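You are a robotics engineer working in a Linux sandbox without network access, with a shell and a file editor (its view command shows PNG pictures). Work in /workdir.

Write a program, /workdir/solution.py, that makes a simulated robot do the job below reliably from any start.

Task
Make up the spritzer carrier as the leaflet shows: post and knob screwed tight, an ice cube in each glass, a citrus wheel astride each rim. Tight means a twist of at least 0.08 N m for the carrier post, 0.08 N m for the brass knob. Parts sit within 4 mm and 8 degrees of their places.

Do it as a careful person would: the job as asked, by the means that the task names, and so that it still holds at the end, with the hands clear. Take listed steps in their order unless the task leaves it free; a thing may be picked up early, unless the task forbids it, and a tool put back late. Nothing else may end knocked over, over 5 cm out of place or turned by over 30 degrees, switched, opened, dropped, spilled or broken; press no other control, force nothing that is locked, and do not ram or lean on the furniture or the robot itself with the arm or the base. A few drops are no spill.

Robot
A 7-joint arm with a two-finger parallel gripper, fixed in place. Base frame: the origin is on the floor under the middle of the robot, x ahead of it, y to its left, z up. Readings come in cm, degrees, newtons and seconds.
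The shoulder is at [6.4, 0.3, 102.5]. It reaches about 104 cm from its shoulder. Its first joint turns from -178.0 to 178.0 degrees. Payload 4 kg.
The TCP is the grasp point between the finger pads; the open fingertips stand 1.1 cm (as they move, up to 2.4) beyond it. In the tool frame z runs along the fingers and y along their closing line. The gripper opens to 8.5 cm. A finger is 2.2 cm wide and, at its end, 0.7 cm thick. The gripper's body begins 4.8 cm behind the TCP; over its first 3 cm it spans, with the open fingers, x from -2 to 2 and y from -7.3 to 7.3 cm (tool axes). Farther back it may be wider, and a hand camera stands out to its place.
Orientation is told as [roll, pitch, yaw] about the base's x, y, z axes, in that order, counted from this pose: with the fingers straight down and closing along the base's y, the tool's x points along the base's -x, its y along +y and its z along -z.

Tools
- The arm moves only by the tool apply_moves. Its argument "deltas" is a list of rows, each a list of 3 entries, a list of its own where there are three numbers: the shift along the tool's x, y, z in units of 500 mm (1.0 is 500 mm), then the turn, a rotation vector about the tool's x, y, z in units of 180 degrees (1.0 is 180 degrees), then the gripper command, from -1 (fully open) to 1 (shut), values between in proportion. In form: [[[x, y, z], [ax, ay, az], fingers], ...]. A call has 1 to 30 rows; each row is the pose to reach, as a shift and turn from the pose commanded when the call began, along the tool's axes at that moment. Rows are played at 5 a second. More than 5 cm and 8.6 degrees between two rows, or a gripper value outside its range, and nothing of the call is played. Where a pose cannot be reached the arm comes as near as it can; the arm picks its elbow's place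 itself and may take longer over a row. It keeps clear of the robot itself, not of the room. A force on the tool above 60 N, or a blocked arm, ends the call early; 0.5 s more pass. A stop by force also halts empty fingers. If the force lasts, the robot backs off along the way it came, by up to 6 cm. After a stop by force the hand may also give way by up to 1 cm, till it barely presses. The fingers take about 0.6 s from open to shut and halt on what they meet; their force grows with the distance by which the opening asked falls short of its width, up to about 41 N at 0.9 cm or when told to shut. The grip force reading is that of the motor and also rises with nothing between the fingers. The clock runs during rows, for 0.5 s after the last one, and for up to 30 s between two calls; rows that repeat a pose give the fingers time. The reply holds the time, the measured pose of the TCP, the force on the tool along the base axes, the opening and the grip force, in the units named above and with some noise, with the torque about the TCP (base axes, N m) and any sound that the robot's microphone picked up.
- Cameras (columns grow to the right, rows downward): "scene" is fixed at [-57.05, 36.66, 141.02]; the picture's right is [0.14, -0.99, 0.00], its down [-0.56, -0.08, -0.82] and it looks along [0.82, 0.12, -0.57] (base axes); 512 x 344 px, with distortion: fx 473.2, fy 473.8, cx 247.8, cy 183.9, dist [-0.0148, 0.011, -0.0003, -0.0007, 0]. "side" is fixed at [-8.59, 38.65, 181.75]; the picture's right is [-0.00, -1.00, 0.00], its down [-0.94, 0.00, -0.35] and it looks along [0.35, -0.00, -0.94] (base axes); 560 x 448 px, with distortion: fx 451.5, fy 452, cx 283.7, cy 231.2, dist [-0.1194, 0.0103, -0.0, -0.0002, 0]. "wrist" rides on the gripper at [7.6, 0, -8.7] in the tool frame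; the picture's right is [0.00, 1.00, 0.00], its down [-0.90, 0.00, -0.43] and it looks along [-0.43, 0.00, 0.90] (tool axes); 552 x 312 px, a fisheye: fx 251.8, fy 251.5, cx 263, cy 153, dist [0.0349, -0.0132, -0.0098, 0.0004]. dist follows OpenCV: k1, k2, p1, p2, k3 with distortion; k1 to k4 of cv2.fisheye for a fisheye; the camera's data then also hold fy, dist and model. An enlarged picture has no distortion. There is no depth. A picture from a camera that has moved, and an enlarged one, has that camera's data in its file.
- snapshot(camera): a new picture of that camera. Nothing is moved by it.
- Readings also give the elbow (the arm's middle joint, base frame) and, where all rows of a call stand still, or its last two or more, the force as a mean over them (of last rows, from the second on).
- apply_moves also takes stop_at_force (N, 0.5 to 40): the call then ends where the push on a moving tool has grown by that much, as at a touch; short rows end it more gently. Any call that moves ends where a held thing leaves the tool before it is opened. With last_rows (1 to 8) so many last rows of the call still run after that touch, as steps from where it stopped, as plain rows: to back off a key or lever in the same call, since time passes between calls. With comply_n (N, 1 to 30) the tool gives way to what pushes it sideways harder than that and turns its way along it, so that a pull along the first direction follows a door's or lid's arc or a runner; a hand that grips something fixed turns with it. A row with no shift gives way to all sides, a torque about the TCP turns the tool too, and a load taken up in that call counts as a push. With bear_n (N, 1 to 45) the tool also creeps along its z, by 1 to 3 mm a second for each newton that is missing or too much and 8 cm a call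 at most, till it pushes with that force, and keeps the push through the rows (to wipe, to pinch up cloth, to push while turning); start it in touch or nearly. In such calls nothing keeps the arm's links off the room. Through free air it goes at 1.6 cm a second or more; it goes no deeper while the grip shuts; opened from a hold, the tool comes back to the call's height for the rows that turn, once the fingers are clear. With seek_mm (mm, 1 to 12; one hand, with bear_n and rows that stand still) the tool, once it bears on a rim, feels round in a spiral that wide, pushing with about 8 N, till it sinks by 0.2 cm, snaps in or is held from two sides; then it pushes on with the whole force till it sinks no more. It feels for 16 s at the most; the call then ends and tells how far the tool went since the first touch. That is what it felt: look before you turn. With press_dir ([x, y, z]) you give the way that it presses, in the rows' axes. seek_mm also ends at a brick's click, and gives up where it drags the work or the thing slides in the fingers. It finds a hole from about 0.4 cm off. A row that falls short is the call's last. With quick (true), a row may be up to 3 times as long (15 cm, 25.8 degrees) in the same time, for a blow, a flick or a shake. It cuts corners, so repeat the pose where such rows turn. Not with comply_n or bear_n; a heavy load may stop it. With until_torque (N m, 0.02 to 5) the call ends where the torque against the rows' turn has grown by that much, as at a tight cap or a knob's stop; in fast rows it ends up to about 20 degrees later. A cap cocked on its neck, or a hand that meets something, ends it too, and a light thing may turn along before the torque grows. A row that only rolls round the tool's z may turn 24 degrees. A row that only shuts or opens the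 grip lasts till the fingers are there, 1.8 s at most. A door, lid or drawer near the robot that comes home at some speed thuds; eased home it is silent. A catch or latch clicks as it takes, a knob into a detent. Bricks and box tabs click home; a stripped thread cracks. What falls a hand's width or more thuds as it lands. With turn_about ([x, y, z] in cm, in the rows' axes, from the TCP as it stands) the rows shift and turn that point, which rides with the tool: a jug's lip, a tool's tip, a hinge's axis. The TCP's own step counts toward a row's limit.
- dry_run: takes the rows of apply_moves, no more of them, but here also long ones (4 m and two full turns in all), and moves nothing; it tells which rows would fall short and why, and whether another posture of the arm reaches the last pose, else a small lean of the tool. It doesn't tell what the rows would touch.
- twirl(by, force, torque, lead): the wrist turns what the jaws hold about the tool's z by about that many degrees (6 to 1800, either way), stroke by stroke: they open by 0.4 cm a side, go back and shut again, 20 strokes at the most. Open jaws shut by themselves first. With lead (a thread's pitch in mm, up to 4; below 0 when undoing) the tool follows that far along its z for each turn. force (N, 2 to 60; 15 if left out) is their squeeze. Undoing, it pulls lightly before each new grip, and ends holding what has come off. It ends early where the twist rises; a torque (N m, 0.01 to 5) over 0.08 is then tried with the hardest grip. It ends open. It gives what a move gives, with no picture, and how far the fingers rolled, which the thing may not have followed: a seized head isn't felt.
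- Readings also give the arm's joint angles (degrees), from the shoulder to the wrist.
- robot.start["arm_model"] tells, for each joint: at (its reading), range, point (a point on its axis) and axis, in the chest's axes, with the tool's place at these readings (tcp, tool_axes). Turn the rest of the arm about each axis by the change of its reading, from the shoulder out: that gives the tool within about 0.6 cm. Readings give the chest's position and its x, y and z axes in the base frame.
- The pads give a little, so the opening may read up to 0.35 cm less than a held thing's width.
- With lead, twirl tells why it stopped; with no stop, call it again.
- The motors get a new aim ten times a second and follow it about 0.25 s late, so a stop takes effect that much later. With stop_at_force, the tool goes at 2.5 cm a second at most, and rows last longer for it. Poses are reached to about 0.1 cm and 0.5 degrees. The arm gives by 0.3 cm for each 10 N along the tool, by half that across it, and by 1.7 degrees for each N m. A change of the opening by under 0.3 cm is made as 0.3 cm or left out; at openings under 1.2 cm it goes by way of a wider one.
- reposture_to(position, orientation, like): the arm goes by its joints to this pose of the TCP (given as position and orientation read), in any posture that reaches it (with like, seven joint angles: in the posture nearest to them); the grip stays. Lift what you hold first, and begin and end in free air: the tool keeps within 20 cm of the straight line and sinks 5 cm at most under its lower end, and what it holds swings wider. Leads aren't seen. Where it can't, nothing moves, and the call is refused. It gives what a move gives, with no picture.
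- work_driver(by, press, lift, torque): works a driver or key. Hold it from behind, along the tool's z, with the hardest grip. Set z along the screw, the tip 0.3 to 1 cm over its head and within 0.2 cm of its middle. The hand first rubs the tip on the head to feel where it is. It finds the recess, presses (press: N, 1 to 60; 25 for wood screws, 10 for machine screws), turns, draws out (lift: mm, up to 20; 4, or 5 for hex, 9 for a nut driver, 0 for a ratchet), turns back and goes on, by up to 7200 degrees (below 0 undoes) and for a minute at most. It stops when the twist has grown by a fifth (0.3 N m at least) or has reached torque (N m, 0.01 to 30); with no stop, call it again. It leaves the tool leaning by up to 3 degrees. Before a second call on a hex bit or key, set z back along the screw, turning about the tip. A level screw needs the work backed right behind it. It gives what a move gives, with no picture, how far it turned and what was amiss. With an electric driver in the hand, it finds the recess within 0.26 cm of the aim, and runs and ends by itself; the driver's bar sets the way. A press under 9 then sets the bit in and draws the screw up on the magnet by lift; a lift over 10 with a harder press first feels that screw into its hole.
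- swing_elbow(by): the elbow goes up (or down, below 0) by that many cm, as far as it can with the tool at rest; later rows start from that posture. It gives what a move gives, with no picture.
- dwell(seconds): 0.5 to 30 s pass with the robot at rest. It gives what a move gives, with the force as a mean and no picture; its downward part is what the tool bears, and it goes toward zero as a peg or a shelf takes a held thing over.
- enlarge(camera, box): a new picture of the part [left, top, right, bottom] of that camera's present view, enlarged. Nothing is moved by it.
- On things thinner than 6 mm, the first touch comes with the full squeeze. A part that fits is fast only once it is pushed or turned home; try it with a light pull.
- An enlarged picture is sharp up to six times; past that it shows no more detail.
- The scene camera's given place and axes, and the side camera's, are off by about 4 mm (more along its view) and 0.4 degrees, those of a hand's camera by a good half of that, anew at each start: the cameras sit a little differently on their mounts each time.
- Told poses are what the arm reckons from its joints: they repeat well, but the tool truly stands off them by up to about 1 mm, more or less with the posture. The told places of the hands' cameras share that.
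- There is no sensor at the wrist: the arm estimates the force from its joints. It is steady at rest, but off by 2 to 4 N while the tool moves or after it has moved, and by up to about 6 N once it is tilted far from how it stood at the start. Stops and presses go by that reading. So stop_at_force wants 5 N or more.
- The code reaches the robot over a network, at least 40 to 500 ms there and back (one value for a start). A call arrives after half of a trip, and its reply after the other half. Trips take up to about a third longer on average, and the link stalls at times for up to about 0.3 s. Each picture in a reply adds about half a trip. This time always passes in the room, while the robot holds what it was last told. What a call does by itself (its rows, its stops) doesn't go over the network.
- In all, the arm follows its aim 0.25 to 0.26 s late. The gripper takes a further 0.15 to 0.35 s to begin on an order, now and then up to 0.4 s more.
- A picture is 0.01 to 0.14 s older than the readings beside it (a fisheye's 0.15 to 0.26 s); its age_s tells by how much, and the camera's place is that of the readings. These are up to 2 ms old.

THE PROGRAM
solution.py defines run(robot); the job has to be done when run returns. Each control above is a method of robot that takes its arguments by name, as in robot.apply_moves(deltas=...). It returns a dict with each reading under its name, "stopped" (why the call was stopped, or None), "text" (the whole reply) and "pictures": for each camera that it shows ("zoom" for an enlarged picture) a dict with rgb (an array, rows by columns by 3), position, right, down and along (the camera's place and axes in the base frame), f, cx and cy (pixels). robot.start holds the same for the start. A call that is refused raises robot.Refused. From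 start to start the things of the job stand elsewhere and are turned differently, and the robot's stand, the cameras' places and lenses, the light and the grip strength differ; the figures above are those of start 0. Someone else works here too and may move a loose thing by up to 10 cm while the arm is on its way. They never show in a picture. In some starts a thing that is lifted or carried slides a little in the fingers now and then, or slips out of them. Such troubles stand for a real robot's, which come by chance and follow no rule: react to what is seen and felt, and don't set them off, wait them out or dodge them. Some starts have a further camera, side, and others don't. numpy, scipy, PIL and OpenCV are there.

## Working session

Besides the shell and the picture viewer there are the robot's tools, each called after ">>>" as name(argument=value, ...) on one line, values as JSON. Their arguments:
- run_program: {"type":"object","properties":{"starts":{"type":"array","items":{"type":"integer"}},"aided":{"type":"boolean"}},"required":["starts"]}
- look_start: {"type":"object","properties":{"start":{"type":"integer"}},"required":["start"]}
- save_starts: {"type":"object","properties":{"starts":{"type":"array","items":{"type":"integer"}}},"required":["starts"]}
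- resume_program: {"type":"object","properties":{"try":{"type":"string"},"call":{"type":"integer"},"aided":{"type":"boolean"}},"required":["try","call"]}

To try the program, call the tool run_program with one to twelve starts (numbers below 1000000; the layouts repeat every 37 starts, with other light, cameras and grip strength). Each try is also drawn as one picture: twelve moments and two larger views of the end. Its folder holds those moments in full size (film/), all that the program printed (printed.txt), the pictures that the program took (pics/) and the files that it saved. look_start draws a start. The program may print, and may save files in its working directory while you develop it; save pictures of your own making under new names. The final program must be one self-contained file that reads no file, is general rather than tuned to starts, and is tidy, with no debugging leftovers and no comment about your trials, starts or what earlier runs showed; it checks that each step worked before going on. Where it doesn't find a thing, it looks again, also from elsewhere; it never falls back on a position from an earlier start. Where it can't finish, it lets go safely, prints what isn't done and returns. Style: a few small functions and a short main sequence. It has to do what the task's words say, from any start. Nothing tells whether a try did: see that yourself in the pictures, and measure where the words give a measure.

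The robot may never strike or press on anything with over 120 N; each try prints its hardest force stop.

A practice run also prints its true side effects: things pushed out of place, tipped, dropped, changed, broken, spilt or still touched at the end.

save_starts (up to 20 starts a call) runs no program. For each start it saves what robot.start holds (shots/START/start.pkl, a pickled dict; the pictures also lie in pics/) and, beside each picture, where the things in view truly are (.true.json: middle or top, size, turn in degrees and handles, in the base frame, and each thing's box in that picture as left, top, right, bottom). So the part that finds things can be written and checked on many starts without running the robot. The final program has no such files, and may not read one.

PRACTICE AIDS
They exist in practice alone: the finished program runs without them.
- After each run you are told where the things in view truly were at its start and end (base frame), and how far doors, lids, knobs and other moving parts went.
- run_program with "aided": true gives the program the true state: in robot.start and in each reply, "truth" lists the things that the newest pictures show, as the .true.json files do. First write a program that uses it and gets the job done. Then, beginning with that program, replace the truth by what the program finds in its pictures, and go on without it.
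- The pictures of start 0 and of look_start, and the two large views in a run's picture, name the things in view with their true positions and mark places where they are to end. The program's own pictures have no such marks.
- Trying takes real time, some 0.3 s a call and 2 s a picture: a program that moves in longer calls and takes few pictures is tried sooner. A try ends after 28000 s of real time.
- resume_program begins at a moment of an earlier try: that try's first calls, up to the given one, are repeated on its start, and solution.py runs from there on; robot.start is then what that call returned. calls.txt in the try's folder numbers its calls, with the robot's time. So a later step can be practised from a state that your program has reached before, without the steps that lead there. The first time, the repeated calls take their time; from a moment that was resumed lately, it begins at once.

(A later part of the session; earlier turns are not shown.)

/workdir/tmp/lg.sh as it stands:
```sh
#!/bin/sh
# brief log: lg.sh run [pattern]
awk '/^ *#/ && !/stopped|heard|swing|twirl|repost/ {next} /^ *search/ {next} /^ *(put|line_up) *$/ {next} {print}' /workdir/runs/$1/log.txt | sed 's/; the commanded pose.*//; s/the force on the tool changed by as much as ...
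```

>>> run_program(starts=[5], aided=true)

```text
start 5: the program ran to its end; ended at 106 s after 49 calls; force stops 0; side effects: none; picture: runs/023_start5/film.png
truly, at the start (base frame, cm): spritzer carrier middle [41.4, 31.5, 76.0], turned -151.0 degrees; spritzer glass middle [18.5, 43.7, 78.2], turned 124.0 degrees; berry ice cube middle [53.2, 17.3, 75.9], turned -69.0 degrees; lime wheel middle [66.9, 31.1, 76.9], turned 62.0 degrees; spritzer glass middle [32.9, 51.5, 78.2], turned 127.0 degrees; berry ice cube middle [56.0, 11.9, 75.9], turned -65.0 degrees; lemon wheel middle [71.5, 28.7, 76.9], turned 62.0 degrees; spritzer glass middle [35.0, 63.6, 78.2], turned -159.0 degrees; berry ice cube middle [58.5, 20.0, 75.9], turned -61.0 degrees; lime wheel middle [76.0, 26.2, 76.9], turned 62.0 degrees; spritzer glass middle [20.1, 69.6, 78.2], turned 18.0 degrees; berry ice cube middle [61.3, 14.7, 75.9], turned -57.0 degrees; lemon wheel middle [80.6, 23.7, 76.9], turned 62.0 degrees; carrier post middle [11.7, 54.8, 75.4], turned 128.0 degrees; brass knob middle [48.7, 53.7, 75.6], turned 146.0 degrees
truly, at the end (base frame, cm): spritzer carrier middle [41.4, 31.5, 76.0], turned -151.0 degrees; spritzer glass middle [18.5, 43.7, 78.2], turned 124.0 degrees; berry ice cube middle [53.2, 17.3, 75.9], turned -69.0 degrees; lime wheel middle [66.9, 31.1, 76.9], turned 62.0 degrees; spritzer glass middle [32.9, 51.5, 78.2], turned 127.0 degrees; berry ice cube middle [56.0, 11.9, 75.9], turned -65.0 degrees; lemon wheel middle [71.5, 28.7, 76.9], turned 62.0 degrees; spritzer glass middle [35.0, 63.6, 78.2], turned -159.0 degrees; berry ice cube middle [58.5, 20.0, 75.9], turned -61.0 degrees; lime wheel middle [76.0, 26.2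, 76.9], turned 62.0 degrees; spritzer glass middle [20.1, 69.6, 78.2], turned 18.0 degrees; berry ice cube middle [61.3, 14.7, 75.9], turned -57.0 degrees; lemon wheel middle [80.6, 23.7, 76.9], turned 62.0 degrees; carrier post middle [11.5, 54.8, 75.4], turned 124.0 degrees; brass knob middle [48.7, 53.7, 75.6], turned 146.0 degrees; chiller cap middle [-1.4, 73.5, 75.4], turned -45.0 degrees
0 filled 56 s <run_path>.Trouble: the arm fell short ['TROUBLE in track_carrier the carrier is no longer where it was', 'TROUBLE in survey the arm fell short', 'TROUBLE in recover the arm fell short']
```

```bash
cd /workdir; ls; wc -l src/*.py; cat build.sh; tmp/lg.sh 023_start5
```

```text
build.sh
final.py
pics
runs
shots
solution.py
src
start0
tmp
   89 src/a_geom.py
   57 src/b_shapes.py
  197 src/c_vision.py
  251 src/d_plan.py
  113 src/e_arm.py
  220 src/f_scene.py
  244 src/g_job.py
 1171 total
#!/bin/sh
cd /workdir; cat src/?_*.py > final.py
if [ "$1" = final ]; then cp final.py solution.py; else cat final.py tmp/dev.py $1 > solution.py; fi
python3 -c "exec(compile(open('solution.py').read(),'s','exec'))" && wc -l final.py
survey 
 #2 repostu t 8.5 r2 [34.73, 30.62, 110.04] F [-0.2, 0.7, -1.2] gap 8.53 0.0 q46,14,0,79,0,85,0 
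 #18 swing_e t 32.4 r17 [40.25, 29.94, 96.9] F [0.8, -0.1, -2.0] gap 8.53 0.1 q63,31,28,81,-6,78,-134 ['out of reach, approached as far as the arm can: row 1']
 #25 swing_e t 45.3 r24 [39.5, 32.24, 96.91] F [0.5, -0.3, -0.1] gap 8.53 0.1 q23,32,-22,81,1,74,119 ['out of reach, approached as far as the arm can: row 1']
-> survey mount [-0.06 0.11 0.22 -0.09 0.19 0.03] carrier (41.31 31.49 74.00|29.2 t0.0) post(15.75 49.41 75.57|128.1 t92.1) glass(20.17 69.54 74.00|0.0 t0.0) glass(18.45 43.69
fill ==== post (41.31 31.49 76.80|29.2 t0.0)
 take post (15.75 49.41 75.57|128.1 t92.1) cost 2.9 (6.5, 0.5, 1.76, 2.8600000000000003, -70, 0)
 #29 swing_e t 61.0 r34 [9.18, 57.66, 96.95] F [-0.8, 0.5, -0.7] gap 8.53 0.0 q100,58,31,32,-10,108,-133 ['out of reach, approached as far as the arm can: row 1']
 -> sight [ 11.54 55.01 75.37] TRUE [11.7, 54.8, 75.4] y128.0 t91 z[73.8, 77.0]
 TROUBLE in track_carrier the carrier is no longer where it was
the carrier is no longer where it was
recover 
 set_aside 
 #40 swing_e t 88.6 r48 [11.34, 55.12, 90.29] F [-1.2, -0.2, -1.2] gap 1.81 43.1 q97,54,14,51,2,92,-138 ['out of reach, approached as far as the arm can: row 1']
 -> measure_held q0.07,0.97,0.00,0.95 [ 11.54 54.95 79.54] vs plan [ 0.09 -0.04 -0.19 0.06 1.21 0.14] TRUE [11.7, 54.8, 79.6] y131.0 t95 z[77.5, 81.7]
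 #43 apply_m 15 t 94.4 r52 [11.34, 55.1, 77.16] F [-0.5, -0.1, -2.0] gap 1.81 42.2 q97,61,14,60,0,75,-140 ['stopped in row 15: touch
 #44 apply_m 2 t 95.8 r52 [11.2, 55.03, 77.1] F [-1.0, 0.1, -0.5] gap 1.81 43.0 q97,61,14,60,0,74,-140 ['stopped in row 2: touch
survey 
 TROUBLE in survey the arm fell short
the arm fell short
recover 
 TROUBLE in recover the arm fell short
Traceback (most recent call last):
 File "solution.py", line 1162, in run
 job.scene.survey()
 ~~~~~~~~~~~~~~~~^^
 File "solution.py", line 1200, in w
 try: r=f(*a,**k)
 ~^^^^^^^^
 File "solution.py", line 804, in survey
 pictures += self.tour(stations)
 ~~~~~~~~~^^^^^^^^^^
 File "solution.py", line 791, in tour
 arm.follow(arm.column(arm.aim, SURVEY_HEIGHT - arm.aim[2, 3]))
 ~~~~~~~~~~^^^^^^^^^^^^^^^^^^^^^^^^^^^^^^^^^^^^^^^^^^^^^^^^^^^^
 File "solution.py", line 642, in follow
 raise Trouble(stopped or FELL_SHORT)
<run_path>.Trouble: the arm fell short

During handling of the above exception, another exception occurred:

Traceback (most recent call last):
 File "solution.py", line 1240, in run
 try: _run(Proxy(robot))
 ~~~~^^^^^^^^^^^^^^
 File "solution.py", line 1170, in run
 job.recover()
 ~~~~~~~~~~~^^
 File "solution.py", line 1200, in w
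 try: r=f(*a,**k)
 ~^^^^^^^^
 File "solution.py", line 1154, in recover
 self.withdraw()
 ~~~~~~~~~~~~~^^
 File "solution.py", line 1031, in withdraw
 self.arm.follow([self.arm.lifted(self.arm.aim, h) for h in (0.5, 1.5, 3, 5, 7, 9)])
 ~~~~~~~~~~~~~~~^^^^^^^^^^^^^^^^^^^^^^^^^^^^^^^^^^^^^^^^^^^^^^^^^^^^^^^^^^^^^^^^^^^^
 File "solution.py", line 642, in follow
 raise Trouble(stopped or FELL_SHORT)
<run_path>.Trouble: the arm fell short
real 56.25429582595825
```

```bash
cd /workdir; cat src/a_geom.py src/b_shapes.py src/c_vision.py
```

```text
"""Makes up the spritzer carrier: post, knob, four glasses, four ice cubes, four citrus wheels.

Lengths are in cm and angles in degrees. A pose is a 4 x 4 matrix in the base frame.
"""
from collections import namedtuple
from functools import cache
from itertools import islice, product

import cv2
import numpy as np
from scipy import ndimage
from scipy.spatial import ConvexHull, KDTree
from scipy.spatial.transform import Rotation

TABLE = 74.0
UP = np.array([0.0, 0.0, 1.0])
inv, norm = np.linalg.inv, np.linalg.norm


class Trouble(Exception):
    """A step did not work as planned."""


# ---------------------------------------------------------------- geometry

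def wrap(angle, period=360.0):
    return (angle + period / 2) % period - period / 2


def heading(angle):
    return np.array([np.cos(np.radians(angle)), np.sin(np.radians(angle)), 0.0])


def bearing(vector):
    return np.degrees(np.arctan2(vector[1], vector[0]))


def angle_between(a, b):
    return np.degrees(np.arccos(np.clip(a @ b / norm(a) / norm(b), -1, 1)))


def corner(a, b, opposite):
    """A triangle's angle between its sides a and b."""
    return np.degrees(np.arccos((a * a + b * b - opposite ** 2) / (2 * a * b)))


def shift(x=0.0, y=0.0, z=0.0):
    pose = np.eye(4)
    pose[:3, 3] = x, y, z
    return pose


def turn(axis, angle):
    i, j = {"x": (1, 2), "y": (2, 0), "z": (0, 1)}[axis]
    c, s = np.cos(np.radians(angle)), np.sin(np.radians(angle))
    pose = np.eye(4)
    pose[i, i], pose[i, j], pose[j, i], pose[j, j] = c, -s, s, c
    return pose


def nudge(six):
    """The pose made of a shift and a rotation vector."""
    pose = shift(*six[:3])
    pose[:3, :3] = cv2.Rodrigues(np.radians(np.asarray(six[3:], float)))[0]
    return pose


def difference(a, b):
    """Shift and rotation vector that lead from pose a to pose b, in a's axes."""
    step = inv(a) @ b
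    return np.r_[step[:3, 3], Rotation.from_matrix(step[:3, :3]).as_rotvec(degrees=True)]


def near(a, b, distance, angle):
    six = difference(a, b)
    return norm(six[:3]) <= distance and norm(six[3:]) <= angle


def apply(pose, points):
    return np.asarray(points) @ pose[:3, :3].T + pose[:3, 3]


def raised(pose, height):
    return shift(z=height) @ pose


def hand(side, lean=0.0):
    """Tool axes with the camera toward the bearing side and the fingers leaning that way."""
    return turn("z", side) @ turn("x", 180) @ turn("y", lean)


# ---------------------------------------------------------------- shapes
# A shape is a list of convex parts, each given by its corner points. A thing's own frame
# has its origin in the middle of its foot (a wheel's in its hub) and z pointing to its top.

def box(xs, ys, zs):
    return np.array(list(product(xs, ys, zs)), float)


def rings(*profile, at=(0.0, 0.0), n=40):
    """Points on circles, given as (radius, height), round an upright axis."""
    a = np.linspace(0, 2 * np.pi, n, endpoint=False)
    return np.vstack([np.c_[at[0] + r * np.cos(a), at[1] + r * np.sin(a), np.full(n, z)] for r, z in profile])


def rounded_cube(half, radius):
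    ball = np.array([p for p in product((-1, 0, 1), repeat=3) if any(p)], float)
    ball *= radius / norm(ball, axis=1)[:, None]
    inner = (radius - half, half - radius)
    corners = (box(inner, inner, inner)[:, None] + ball).reshape(-1, 3)
    return corners[ConvexHull(corners).vertices]


DECK, POCKET_FLOOR, CARRIER_STUD = 2.8, 1.2, 1.2
POST_HEIGHT, POST_STUD = 12.5, 1.0
GLASS_HEIGHT, GLASS_FLOOR, RIM_RADIUS, WHEEL_SLOT = 8.5, 0.9, 2.76, 0.7
POCKETS = 5.39 * np.array([(1, 1), (-1, 1), (-1, -1), (1, -1)])

SHAPES = {
    "carrier": [box((-9.8, 9.8), (-9.8, 9.8), (0, DECK))],
    "post": [rings((1.48, 0), (1.48, 1.42), (0.88, 2.05)), rings((0.88, 2.05), (0.88, 8.55)),
             rings((0.88, 8.55), (1.27, 9.15), (1.27, POST_HEIGHT)),
             rings((0.36, POST_HEIGHT), (0.36, POST_HEIGHT + POST_STUD))],
    "knob": [rings((1.87, 1.55), (1.87, 2.8), (1.3, 3.05), (0.3, 3.3)), rings((1.18, 0), (1.18, 1.55))],
    "glass": [rings((2.9, 0), (2.9, GLASS_HEIGHT))],
    "cube": [rounded_cube(1.37, 0.2) + 1.4 * UP],
    "wheel": [apply(turn("x", 90), rings((2.38, -0.39), (2.38, 0.39)))],
    "rack": [box((-3, 3), (-3.2, 3.2), (-2.9, -2.4)), box((-0.15, 0.15), (-3.2, 3.2), (-2.4, 0.7))],
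    "dish": [box((-4, 4), (-4, 4), (-0.5, 0.7))],
    "leaflet": [np.vstack([box((-21, 21), (0, 0.5), (0,)), box((-21, 21), (14.3, 14.8), (26.5,))]),
                box((-21, 21), (0, 19.3), (0, 0.3))],
}


def finger_tip(gap):
    """How far the finger tips stand beyond the tool point at this opening."""
    return np.sqrt(32.5 - (gap / 2 - 0.6) ** 2) - 3.28


def finger_shape(gap):
    y, z = gap / 2, finger_tip(gap)
    one = [box((-1.1, 1.1), (y, y + 0.7), (z - 3.8, z)),
           box((-0.8, 0.8), (y + 0.7, y + 1.3), (z - 3.8, z - 0.7)),
           np.vstack([box((-1.4, 1.4), (y, y + 3.1), (z - 4.3,)), box((-1.4, 1.4), (y, y + 1.4), (z - 3.6,)),
                      box((-2, 2), (1.0, 6.9), (-7.3,))])]
    return one + [part * [1, -1, 1] for part in one] + [box((-2, 2), (-3.5, 3.5), (-8.3, -4.8))]


# ---------------------------------------------------------------- vision
# A thing is known by outlines: parts whose picture stands out in a colour channel by some contrast.

Outline = namedtuple("Outline", "parts channel contrast")
Look = namedtuple("Look", "outlines marks rest height blur yaws play")
FLAT, ROUND = (1, 1, 0, 0, 0, 10), (1, 1, 0, 0, 0, 0)
LOOKS = {
    "carrier": Look([Outline(SHAPES["carrier"], "warm", 0.5),
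                     Outline([rings((2.98, DECK), at=at) for at in POCKETS], "dark", 0.25)], [],
                    np.eye(4), DECK, 1.5, range(0, 90, 6), FLAT),
    "post": Look([Outline(SHAPES["post"], "warm", 0.5)], [Outline([rings((1.5, 0), (1.5, 1.5))], "yellow", 0.7)],
                 shift(-6.75, 0, 1.5) @ turn("y", 91), 1.5, 0.8, range(0, 360, 8), (1, 1, 0.1, 0, 1.5, 10)),
    "knob": Look([Outline(SHAPES["knob"], "yellow", 0.9)], [], np.eye(4), 2.2, 0.8, [0], ROUND),
    "glass": Look([Outline([rings((2.9, GLASS_HEIGHT))], "dark", 0.3),
                   Outline([rings((2.62, GLASS_HEIGHT))], "light", 0.3)], [],
                  np.eye(4), GLASS_HEIGHT, 0.35, [0], ROUND),
    "cube": Look([Outline(SHAPES["cube"], "cool", 0.1)], [Outline([rings((0.8, 1.4))], "berry", 0.15)],
                 shift(z=0.5), 1.9, 0.7, range(0, 90, 15), FLAT),
    "wheel": Look([Outline(SHAPES["wheel"], "yellow", 0.8)], [], shift(z=2.95), 3.6, 0.8, range(0, 180, 15), FLAT),
    "leaflet": Look([Outline(SHAPES["leaflet"][:1], "light", 0.4)], [], np.eye(4), 0.0, 1.5, range(0, 360, 4), FLAT),
}


def colour_cast(pictures):
    """The camera's tint, as log ratios of red to green and green to blue, taken from the grey table."""
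    logs = np.log(np.concatenate([p["rgb"][:2 * len(p["rgb"]) // 3].reshape(-1, 3) for p in pictures]) + 4.0)
    return np.median(logs[:, :2] - logs[:, 1:], axis=0)


def camera_pose(picture):
    return np.vstack([np.c_[picture["right"], picture["down"], picture["along"], picture["position"]], [0, 0, 0, 1]])


class View:
    """An enlarged picture from the hand's camera. The mount corrects the camera's told place."""

    def __init__(self, picture, cast, mount, screens):
        self.told, self.mount = camera_pose(picture), mount
        self.f, self.centre = picture["f"], np.array([picture["cx"], picture["cy"]])
        logs = np.log(cv2.GaussianBlur(picture["rgb"].astype(np.float32), (0, 0), 0.8) + 4)
        red, yellow = logs[..., 0] - logs[..., 1] - float(cast[0]), logs[..., 1] - logs[..., 2] - float(cast[1])
        light = logs.mean(axis=2)
        self.channels = {"light": light, "dark": -light, "red": red, "yellow": np.clip(yellow, 0, 1),
                         "warm": np.clip(red + np.minimum(yellow, 0.4), -0.1, 0.7),
                         "cool": np.clip(-yellow - np.minimum(red, 0), -0.1, 0.25),
                         "berry": np.clip(red - yellow, -0.05, 0.3)}
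        self.clear = np.pad(np.ones(np.array(light.shape) - 2, np.float32), 1)
        for part in screens:
            corners = np.clip(self.project(part), -5e3, 5e3).astype(np.int32)
            cv2.fillConvexPoly(self.clear, cv2.convexHull(corners), 0)
        self.clear = cv2.erode(self.clear, np.ones((11, 11)))

    def project(self, points):
        seen = apply(inv(self.told @ self.mount), points)
        return self.centre + self.f * seen[..., :2] / np.maximum(seen[..., 2:], 0.5)

    def read(self, channel, pixels):
        image = self.clear if channel == "clear" else self.channels[channel]
        return cv2.remap(image, pixels.astype(np.float32), None, cv2.INTER_LINEAR, borderMode=cv2.BORDER_REPLICATE)

    def silhouette(self, parts, pose):
        """Points of the parts that make their visible outline, and its outward normals in the picture."""
        hulls = []
        for part in parts:
            pixels = self.project(apply(pose, part)).astype(np.float32)
            order = cv2.convexHull(pixels, returnPoints=False).ravel()
            hulls.append((part[order], pixels[order]))
        points, normals = [], []
        for own, (corners, pixels) in enumerate(hulls):
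            sides = np.roll(pixels, -1, axis=0) - pixels
            lengths = norm(sides, axis=1) + 1e-6
            marks = np.r_[0, np.cumsum(lengths)]
            along = np.linspace(0, marks[-1], int(np.clip(marks[-1] / 5, 8, 120)), endpoint=False)
            i = np.searchsorted(marks, along, side="right") - 1
            share = ((along - marks[i]) / lengths[i])[:, None]
            point = corners[i] * (1 - share) + np.roll(corners, -1, axis=0)[i] * share
            pixel = self.project(apply(pose, point))
            keep = self.read("clear", pixel[None])[0] > 0.5
            for other, (_, hull) in enumerate(hulls):
                if other != own:
                    keep &= [cv2.pointPolygonTest(hull, tuple(p), True) < -1.5 for p in pixel]
            points.append(point[keep])
            normals.append((sides[i, ::-1] * [1, -1] / lengths[i, None])[keep])
        return np.vstack(points), np.vstack(normals)

    def trace(self, outline, pose, reach):
        """The picture's edges within reach of an outline, or None where too little of it is in view."""
        points, normals = self.silhouette(outline.parts, pose)
        if len(points) < 6:
            return None
        scale = self.f / max(apply(inv(self.told) @ pose, points)[:, 2].mean(), 1.0)
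        width = int(np.clip(reach * scale, 2, 80))
        offsets = np.arange(-width - 3, width + 3.1, 0.5)
        pixels = self.project(apply(pose, points))
        across = pixels[:, None] + offsets[:, None] * normals[:, None]
        profile = sum(self.read(outline.channel, across + k * (normals[:, ::-1] * [1, -1])[:, None])
                      for k in (-1.5, 0, 1.5)) / 3
        slope = -8 * ndimage.gaussian_filter1d(profile, 2.0, axis=1, order=1)[:, 5:-5] / outline.contrast
        before, peak, after = slope[:, :-2], slope[:, 1:-1], slope[:, 2:]
        merit = (peak >= before) * (peak > after) * peak * (1 - 0.3 * (offsets[6:-6] / width) ** 2)
        best = np.arange(len(merit)), merit.argmax(axis=1)
        place = offsets[6 + best[1]] + 0.25 * ((before - after) / np.minimum(before - 2 * peak + after, -1e-6))[best]
        is_edge = merit[best] > 0.25
        return Trace(self, points, normals, pixels + (place * is_edge)[:, None] * normals, is_edge, scale)


class Trace(namedtuple("Trace", "view points normals pixels is_edge scale")):
    def misses(self, pose):
        """How far the outline at this pose lies from the edges, in units of what they can tell."""
        apart = ((self.view.project(apply(pose, self.points)) - self.pixels) * self.normals).sum(axis=1)
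        return np.where(self.is_edge, apart / (0.7 + 0.03 * self.scale), 100.0)


def settle(misses, start, spread, slack):
    """Robust least squares; spread tells how far each unknown is expected to stray from zero."""
    x, stiffness = start.copy(), 1 / np.maximum(spread, 1e-6) ** 2
    for _ in range(4):
        r = misses(x)
        slopes = np.stack([(misses(x + 1e-3 * e) - r) / 1e-3 if s else 0 * r
                           for e, s in zip(np.eye(len(x)), spread)], axis=1)
        weights = 0.2 / (1 + (r / slack) ** 2) ** 2
        x -= np.linalg.solve(slopes.T * weights @ slopes + np.diag(stiffness), slopes.T @ (weights * r) + stiffness * x)
    return x


def fit(outlines, views, pose, spread, reach, pivot=None):
    """Move the pose about the pivot till the outlines lie on the pictures' edges. Twelve spreads instead
    of six fit the camera's mount too. Returns the pose and the share of the outline that met an edge."""
    pivot = pose if pivot is None else pivot
    spread, mount = np.array(spread, float), views[0].mount

    def placed(x):
        if len(x) > 6:
            for view in views:
                view.mount = mount @ nudge(x[6:])
        return pivot @ nudge(x[:6]) @ inv(pivot) @ pose

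    def misses(x):
        where = placed(x)
        return np.concatenate([trace.misses(where) for trace in traces])

    x = np.zeros(len(spread))
    for stride in np.geomspace(reach, 0.12, 4):
        traces = [t for view in views for o in outlines if (t := view.trace(o, placed(x), stride))]
        if not traces:
            return pose, 0.0
        x = settle(misses, x, spread, 1 + 10 * stride)
    hits = abs(misses(x)) < 2
    return placed(x), hits.sum() / (len(hits) + 5)


def seen_from_above(views, channel, grid):
    """The views' mean picture on a level grid of points, and where any of them shows it."""
    total, count = 0.0, 0.0
    for view in views:
        pixels = view.project(grid)
        clear = view.read("clear", pixels)
        total, count = total + clear * view.read(channel, pixels), count + clear
    seen = count > 0.5
    nearest = ndimage.distance_transform_edt(~seen, return_distances=False, return_indices=True)
    return (total / np.maximum(count, 0.5))[tuple(nearest)], seen


def stencil(outline, pose, blur, step):
    """A filter that gives 1 where the outline's plan stands out by its contrast."""
    plans = [apply(pose, part)[:, :2] for part in outline.parts]
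    grid = level_grid((0, 0), max(abs(plan).max() for plan in plans) + 3 * blur, 1.0, step)
    outside = np.min([(grid @ ConvexHull(plan).equations.T).max(axis=2) for plan in plans], axis=0)
    image = np.clip(0.5 - outside / step, 0, 1).astype(np.float32)
    edge = image - cv2.GaussianBlur(image, (0, 0), blur / step)
    return edge / (edge * image).sum() / outline.contrast


def level_grid(centre, radius, height, step):
    steps = step * np.arange(-int(radius / step), int(radius / step) + 1)
    x, y = np.meshgrid(centre[0] + steps, centre[1] + steps)
    return np.dstack([x, y, np.full_like(x, height)])


def search(look, views, centre, radius, count):
    """Up to count fitted poses of a thing within a radius, as (pose, share of its outline seen), best first."""
    step = min(look.blur / 2, 0.5)
    size = max(norm(apply(look.rest, part)[:, :2], axis=1).max() for o in look.outlines for part in o.parts)
    grid = level_grid(centre, radius + size, TABLE + look.height, step)
    plans = [seen_from_above(views, outline.channel, grid) for outline in look.outlines + look.marks]
    scores = np.array([np.min([cv2.filter2D(plan, -1, stencil(o, turn("z", yaw) @ look.rest, look.blur, step))
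                               for o, (plan, _) in zip(look.outlines + look.marks, plans)], axis=0) for yaw in look.yaws])
    score = scores.max(axis=0) * plans[0][1] * (norm(grid[..., :2] - centre[:2], axis=2) <= radius)
    found = []
    while len(found) < count and score.max() > 0.15:
        cell = np.unravel_index(score.argmax(), score.shape)
        frame = shift(*grid[cell][:2], TABLE) @ turn("z", look.yaws[scores[:, cell[0], cell[1]].argmax()])
        found.append(fit(look.outlines, views, frame @ look.rest, look.play, look.blur, frame))
        score[norm(grid - grid[cell], axis=2) < max(2.5, size / 2)] = 0
    return sorted(found, key=lambda item: -item[1])
```

```bash
cd /workdir; cat src/d_plan.py src/e_arm.py
```

```text
# ---------------------------------------------------------------- reach and clearance

class Kinematics:
    """The arm in its elbow-up posture."""
    LOW = np.array([-100, 0, -1, 16, -150, 18, -162])
    HIGH = np.array([110, 120, 1, 140, 150, 113, 162])

    def __init__(self, start):
        points = np.array(start["arm_model"]["point"])
        self.shoulder = np.array(start["chest position"]) + [points[0, 0], points[0, 1], points[1, 2]]
        self.upper, self.fore = norm(points[3] - points[1]), norm(points[5] - points[3])
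        self.hand = norm(start["arm_model"]["tcp"] - points[5])

    def wrist(self, pose):
        return pose[:3, 3] - self.hand * pose[:3, 2] - self.shoulder

    def joints(self, pose):
        wrist = self.wrist(pose)
        span = np.clip(norm(wrist), 15, self.upper + self.fore - 1e-3)
        q1, q2 = bearing(wrist), angle_between(wrist, UP) - corner(self.upper, span, self.fore)
        q4 = 180 - corner(self.upper, self.fore, span)
        m = (turn("z", q1) @ turn("y", q2 + q4)).T[:3, :3] @ pose[:3, :3]
        return np.array([q1, q2, 0, q4, -bearing(m[:, 2]), angle_between(m[:, 2], UP), -bearing([m[2, 0], -m[2, 1]])])

    def forearm(self, q):
        return (shift(*self.shoulder) @ turn("z", q[0]) @ turn("y", q[1]) @ shift(z=self.upper)
                @ turn("y", q[3]) @ shift(z=self.fore))

    def pose(self, q):
        return self.forearm(q) @ turn("z", -q[4]) @ turn("y", q[5]) @ turn("z", 180 - q[6]) @ shift(z=self.hand)

    def strain(self, pose):
        """Zero for an easy posture, more near a joint's limit, infinite beyond it."""
        q = self.joints(pose)
        room = np.delete(np.minimum(q - self.LOW, self.HIGH - q), 2)
        return np.inf if room.min() < 0 else (np.maximum(1 - room / [10, 12, 8, 20, 8, 25], 0) ** 2).sum()

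    def lifted(self, pose, height):
        """The pose raised, and drawn in toward the robot as far as the arm's length demands."""
        pose = raised(pose, height)
        wrist = self.wrist(pose)
        reach = np.sqrt(max((self.upper + self.fore - 1.0) ** 2 - wrist[2] ** 2, 0))
        return shift(*(min(reach - norm(wrist[:2]), 0) * heading(bearing(wrist)))) @ pose

    def column(self, pose, height):
        """The pose and those above it, a row apart."""
        return [pose] + [self.lifted(pose, h) for h in np.linspace(0, height, max(int(height / 2.5 + 1.9), 1))[1:]]

    def between(self, start, goal):
        """Poses from start to goal along a straight line in the joints, each a row apart."""
        a, b = self.joints(start), self.joints(goal)
        fine = [self.pose(a + (b - a) * t) for t in np.linspace(0, 1, 9)]
        steps = abs(np.array([difference(p, q) for p, q in zip(fine, fine[1:])]))
        count = int(8 * max(norm(steps[:, :3], axis=1).max() / 4, norm(steps[:, 3:], axis=1).max() / 7)) + 1
        return [self.pose(a + (b - a) * k / count) for k in range(1, count)] + [goal]


@cache
def hand_boxes(gap):
    """The hand's half at y > 0 as boxes (x, y and z ranges) in the tool frame."""
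    y, z = gap / 2, finger_tip(gap)
    link = np.linspace((y + 3.1, z - 4.6), (6.1 + 0.08 * gap, -5.8 - 0.28 * gap), 4)
    return np.array([[(-1.1, 1.1), (y, y + 0.7), (z - 3.8, z)],
                     [(-0.8, 0.8), (y, y + 1.3), (z - 3.8, z - 0.7)],
                     [(-2.0, 2.0), (y, y + 2.0), (-8.3, z - 3.7)],
                     *([(-1.4, 1.4), (y, out), (low - 1.4, low)] for out, low in link),
                     [(-2.0, 2.0), (-4.0, 4.0), (-10.0, -6.0)],
                     [(-5.6, -3.3), (-1.8, 1.8), (-12.0, -8.2)],
                     [(3.5, 9.8), (-1.6, 1.6), (-12.3, -8.3)],
                     [(3.5, 7.7), (-4.6, 4.6), (-17.5, -13.5)]])


def box_distance(points, boxes):
    beyond = abs(points[:, None] - boxes.mean(axis=2)) - np.ptp(boxes, axis=2) / 2
    return (norm(np.maximum(beyond, 0), axis=2) + np.minimum(beyond.max(axis=2), 0)).min(initial=np.inf)


def rod_distance(points, radius, low, high):
    beyond = np.c_[np.hypot(points[:, 0], points[:, 1]) - radius, np.maximum(low - points[:, 2], points[:, 2] - high)]
    return (norm(np.maximum(beyond, 0), axis=1) + np.minimum(beyond.max(axis=1), 0)).min(initial=np.inf)


def skin(parts, spacing):
    """Points spread over the surface of a shape."""
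    points = []
    for part in parts:
        for triangle in part[ConvexHull(part).simplices]:
            n = int(norm(triangle - np.roll(triangle, 1, axis=0), axis=1).max() / spacing) + 1
            points.append(np.array([(i, j, n - i - j) for i in range(n + 1) for j in range(n + 1 - i)]) / n @ triangle)
    points = np.vstack(points)
    return points[np.unique(np.round(points / spacing), axis=0, return_index=True)[1]]


SKINS = {kind: skin(parts, {"leaflet": 2.0, "carrier": 1.2, "dish": 1.2}.get(kind, 0.7)) for kind, parts in SHAPES.items()}


class Space:
    """What stands on the table, as the arm has to keep clear of it."""

    def __init__(self, kinematics, things):
        self.arm = kinematics
        self.points = np.vstack([apply(thing.pose, SKINS[thing.kind]) for thing in things])
        self.tree = KDTree(self.points)

    def clearance(self, pose, gap, load=None):
        """The least distance of hand, forearm and load (points in the tool frame) from the things."""
        points = apply(inv(pose), self.points)
        tall = self.points[self.points[:, 2] > TABLE + 12]
        least = min(rod_distance(points, 3.75, -14, -8.3), rod_distance(points, 4.7, -self.arm.hand - 5, -14),
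                    rod_distance(apply(inv(self.arm.forearm(self.arm.joints(pose))), tall), 6.5, -self.arm.fore, 5))
        points = points[norm(points - [0, 0, -4], axis=1) < 21]
        if load is not None:
            least = min(least, self.tree.query(apply(pose, load), distance_upper_bound=4)[0].min() - 0.5)
        points[:, 1] = abs(points[:, 1])
        return min(least, box_distance(points, hand_boxes(gap)))

    def cost(self, poses, gap, load=None):
        """How ill the hand fits at these poses, of which the first is the lowest; infinite where it doesn't."""
        strain = max(self.arm.strain(pose) for pose in poses)
        if strain == np.inf or lowest(poses[0], gap) < TABLE + 0.15:
            return np.inf
        least = min(self.clearance(pose, gap, load if k > 1 else None) for k, pose in enumerate(poses))
        return np.inf if least < 0.25 else strain + 2 * max(1 / least - 0.4, 0)

    def route(self, start, goal, gap, load=None):
        """The poses that lead up and over the things, and those that lead down again. A load is carried low."""
        routes = []
        for level in (10.5, 13, 16.5) * (load is not None) + (21.5, 26, 31):
            up, down = (self.arm.column(pose, TABLE + level - lowest(pose, gap, load)) for pose in (start, goal))
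            over = self.arm.between(up[-1], down[-1])
            room = min(min(self.clearance(pose, gap, load), lowest(pose, gap, load) - TABLE - 7) for pose in over)
            routes.append((room, up[1:] + over, down[-2::-1]))
            if room > 2.5:
                break
        room, over, down = max(routes, key=lambda route: route[0])
        if room < 0.8:
            raise Trouble("no clear way for the arm")
        return over, down


def lowest(pose, gap, load=None):
    corners = np.vstack([box(*ranges) for ranges in hand_boxes(gap)])
    points = [corners, corners * [1, -1, 1], rings((4.7, -14), (4.7, -36), n=12)] + ([] if load is None else [load])
    return apply(pose, np.vstack(points))[:, 2].min()


# ---------------------------------------------------------------- grasps

class Grasp(namedtuple("Grasp", "height bite width loose lean cost")):
    """A way to hold a thing: where on its axis, how far the finger tips reach past that, its width there,
    the opening that frees it, and the fingers' lean against its axis."""

    @property
    def tool(self):
        """The tool's pose in the thing's frame."""
        return shift(z=self.height) @ hand(0, self.lean) @ shift(z=self.bite - finger_tip(self.width))


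def leaning(height, bite, width, loose, leans):
    return [Grasp(height, bite, width, loose, lean, abs(lean) / 12) for lean in leans]


FROM_ABOVE = {"post": Grasp(11.0, 1.7, 2.54, 4.6, 0, 0), "knob": Grasp(2.2, 1.2, 3.74, 5.6, 0, 0)}
GRASPS = {
    "post": [Grasp(height, bite, width, width + 1.1, lean * sign, cost)
             for height, bite, width, cost, leans in ((6.5, 0.5, 1.76, 0, (50, 60, 42, 70, 80, 90)),
                                                      (10.8, 0.5, 2.54, 1, (50, 70, 90)), (4.2, 0.5, 1.76, 1, (70, 90)),
                                                      (6.5, 0.25, 1.76, 2, (90,)))
             for lean in leans for sign in (1, -1)] + [FROM_ABOVE["post"]],
    "knob": [FROM_ABOVE["knob"]] + leaning(2.2, 0.9, 3.74, 5.6, (10, 20, 30, 40)),
    "glass": leaning(6.7, 1.7, 5.8, 7.6, (0, 5, 10, 20, 30, 40)),
    "cube": leaning(2.0, 0.6, 2.8, 4.2, (0, 5, -5, 10, -10, 16)),
    "wheel": leaning(1.6, 0.6, 0.8, 2.6, (0, 5, 10, -8, 16, -16, 22)),
}
SYMMETRY = {"carrier": 90, "post": 10, "knob": 15, "glass": 15, "cube": 90, "wheel": 180}
STAND_OFF, DETOUR_COST, GOOD_ENOUGH = 9.0, 1.0, 4.0
Plan = namedtuple("Plan", "cost grasp source target")
NO_PLAN = Plan(np.inf, None, None, None)


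def best_spin(space, kind, pose, grasp, picking=False):
    """Of the thing's turns about its axis that make no difference, the one that suits the grasp best."""
    load = apply(inv(grasp.tool), SKINS[kind])
    best = np.inf, None
    for spin in range(0, 360, SYMMETRY[kind]):
        spun = pose @ turn("z", spin)
        tool = spun @ grasp.tool
        slant = (angle_between(tool[:3, 2], -UP) / 45) ** 2 + 3 * abs(tool[2, 1])
        if slant + space.arm.strain(tool) < best[0]:
            poses = [tool] + [space.arm.lifted(tool, h) for h in (3, 7, 12, 18)]
            cost = space.cost(poses, grasp.loose, load)
            if picking and slant + cost < best[0]:
                cost = max(cost, space.cost([tool @ shift(z=-d) for d in (2, 5, STAND_OFF)], grasp.loose))
            best = min(best, (slant + cost, spun), key=lambda item: item[0])
    return best


def free_spots(space, kind, area):
    """Resting poses inside the area's outline that leave room round the thing, handiest first."""
    grid = level_grid(area.mean(axis=0), 50, 1.0, 2.0).reshape(-1, 3)
    grid = grid[(grid @ ConvexHull(area[:, :2]).equations.T).max(axis=1) < -3] * [1, 1, 0]
    plan_view, spots = KDTree(space.points[:, :2]), []
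    for point in grid:
        outward = point - space.arm.shoulder
        for yaw in (0, 35, -35, 70, -70) if kind == "post" else (0,):
            pose = shift(*point[:2], TABLE) @ turn("z", bearing(-outward) + yaw) @ LOOKS[kind].rest
            room = plan_view.query(apply(pose, SKINS[kind][::5])[:, :2])[0].min()
            if room > 1.5:
                spots.append((min(room, 7) - abs(norm(outward[:2]) - 56) / 5 - abs(yaw) / 70, pose))
    chosen = []
    for _, pose in sorted(spots, key=lambda spot: -spot[0]):
        if not any(norm(pose[:3, 3] - other[:3, 3]) < 5 and near(pose, other, 5, 25) for other in chosen):
            chosen.append(pose)
            yield pose


def rank_grasps(space, kind, pose, grasps, picking=False):
    """The grasps that fit a thing at this pose, as (cost, grasp, its pose for that grasp), cheapest first."""
    ranked = [(cost + grasp.cost, grasp, spun) for grasp in grasps
              for cost, spun in [best_spin(space, kind, pose, grasp, picking)] if cost < np.inf]
    return sorted(ranked, key=lambda item: item[0])


def plan_leg(space, kind, picks, target):
    """The cheapest of the ranked picks that also puts the thing down at the target."""
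    best = NO_PLAN
    for cost, grasp, source in picks:
        if cost < best.cost:
            more, spun = best_spin(space, kind, target, grasp)
            best = min(best, Plan(cost + more, grasp, source, spun), key=lambda plan: plan.cost)
    return best


def plan_move(space, kind, source, target, area):
    """The next leg of a thing's way to the target: straight there, or to a spot where it is taken anew."""
    picks = rank_grasps(space, kind, source, GRASPS[kind], picking=True)
    finals = [grasp for grasp in GRASPS[kind] if kind != "knob" or grasp.lean == 0]
    best = plan_leg(space, kind, [pick for pick in picks if pick[1] in finals], target)
    if not picks or best.cost < GOOD_ENOUGH or kind in ("cube", "wheel"):
        return best
    places = rank_grasps(space, kind, target, finals)[:5]
    for spot in islice(free_spots(space, kind, area), 40 if places else 0):
        rest = DETOUR_COST + min(cost + best_spin(space, kind, spot, grasp, True)[0] for cost, grasp, _ in places)
        if rest + picks[0][0] < best.cost:
            first = plan_leg(space, kind, picks[:5], spot)
            best = min(best, first._replace(cost=first.cost + rest), key=lambda plan: plan.cost)
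        if best.cost < DETOUR_COST + places[0][0] + picks[0][0] + 2:
            break
    return best


# ---------------------------------------------------------------- the arm

OPEN, DOWNWARD = 8.5, np.diag([-1.0, 1.0, -1.0])
WIDE_VIEW = (0.21, 0.0, 0.74, 0.8)
FELL_SHORT = "the arm fell short"


class Arm(Kinematics):
    """Moves the tool and takes pictures. The load is the skin of what it holds, in the tool frame."""

    def __init__(self, robot):
        super().__init__(robot.start)
        self.robot, self.gap, self.load = robot, OPEN, None
        self.note(robot.start)
        self.lens = robot.start["pictures"]["wrist"]
        self.camera = inv(self.at) @ camera_pose(self.lens)

    def note(self, reply, aim=None):
        """Keep the measured pose, and the commanded one that the next rows count from."""
        self.reply, self.at = reply, shift(*reply["position"])
        self.at[:3, :3] = Rotation.from_euler("xyz", reply["orientation"], degrees=True).as_matrix() @ DOWNWARD
        reached = aim is not None and not reply.get("stopped") and near(aim, self.at, 0.3, 1.0)
        self.aim = aim @ nudge(0.3 * difference(aim, self.at)) if reached else self.at

    def play(self, poses, **options):
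        """Run through the poses; returns why the motion was stopped, or None."""
        for first in range(0, len(poses), 30):
            part = poses[first:first + 30]
            steps = [difference(self.aim, pose) for pose in part]
            rows = [[(step[:3] / 50).tolist(), (step[3:] / 180).tolist(), float(np.clip(1 - 2 * self.gap / OPEN, -1, 1))] for step in steps]
            self.note(self.robot.apply_moves(deltas=rows, **options), part[-1])
            if "left the tool" in (self.reply["stopped"] or ""):
                raise Trouble("the thing has slipped from the fingers")
            if self.reply["stopped"] or not near(self.at, part[-1], 2.0, 5.0):
                return self.reply["stopped"] or FELL_SHORT

    def straight(self, goal, stride=3.0):
        six = difference(self.aim, goal)
        count = int(max(norm(six[:3]) / stride, norm(six[3:]) / 7)) + 1
        return [self.aim @ nudge(six * k / count) for k in range(1, count + 1)]

    def follow(self, poses):
        """Move through free air and make sure of arriving."""
        stopped = self.play(poses + poses[-1:])
        if stopped or not near(self.at, poses[-1], 0.35, 1.5):
            raise Trouble(stopped or FELL_SHORT)

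    def move(self, goal, stride=3.0):
        self.follow(self.straight(goal, stride))

    def feel(self, goal, stride=0.5):
        """Move toward the goal till something is touched; returns how far short of it the tool stands."""
        for _ in range(3):
            before = self.at
            if not self.play(self.straight(goal, stride), stop_at_force=6) or near(before, self.at, 0.3, 5):
                break
        return norm(self.at[:3, 3] - goal[:3, 3])

    def reposture(self, goal):
        """Go to the goal by the joints, ending in the elbow-up posture."""
        angles = Rotation.from_matrix(goal[:3, :3] @ DOWNWARD).as_euler("xyz", degrees=True)
        self.note(self.robot.reposture_to(position=goal[:3, 3].tolist(), orientation=angles.tolist(),
                                          like=self.joints(goal).tolist()), goal)

    def raise_elbow(self):
        """Undo the elbow's drift to the side, with the tool at rest."""
        if abs(self.reply["joint angles"][2]) > 20:
            self.note(self.robot.swing_elbow(by=30), self.aim)

    def cross(self, goal, space):
        """Go up and over the things till above the goal; returns the poses that lead down to it."""
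        for _ in range(3):
            over, down = space.route(self.aim, goal, self.gap, self.load)
            stopped = self.play(over + over[-1:])
            if stopped not in (None, FELL_SHORT):
                break
            self.raise_elbow()
            if not stopped:
                return down
        raise Trouble(stopped)

    def travel(self, goal, space):
        if down := self.cross(goal, space):
            self.follow(down)

    def twirl(self):
        """Screw the thing between the fingers on by two turns; tells whether it has become tight."""
        self.note(self.robot.twirl(by=720, force=30, torque=0.2, lead=1.25))
        self.gap = self.reply["finger_gap"]
        return "rose to the torque" in (self.reply["stopped"] or "")

    def grip(self, gap):
        """Set the fingers and return their opening."""
        self.gap = gap
        self.play([self.aim] * 5)
        return self.reply["finger_gap"]

    def picture(self, points=None):
        """An enlarged picture round the points, or a wide one of all that the fingers leave in view."""
        size = np.array(self.lens["rgb"].shape[1::-1])
        low, high = size * WIDE_VIEW[:2], size * WIDE_VIEW[2:]
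        if points is not None:
            rays = apply(inv(self.at @ self.camera), points)
            aside = norm(rays[:, :2], axis=1, keepdims=True) + 1e-9
            pixels = self.lens["f"] * np.arctan2(aside, rays[:, 2:]) * rays[:, :2] / aside
            middle = (pixels.min(axis=0) + pixels.max(axis=0)) / 2 + [self.lens["cx"], self.lens["cy"]]
            half = np.clip(np.ptp(pixels, axis=0).max() / 2 + 10, 40, size[1] / 2 - 6)
            middle = np.clip(middle, half, size - half)
            low, high = middle - half, middle + half
        picture = self.robot.enlarge(camera="wrist", box=[int(v) for v in (*low, *high)])["pictures"]["zoom"]
        return dict(picture, fingers=[apply(self.at, part) for part in finger_shape(self.reply["finger_gap"])])
```

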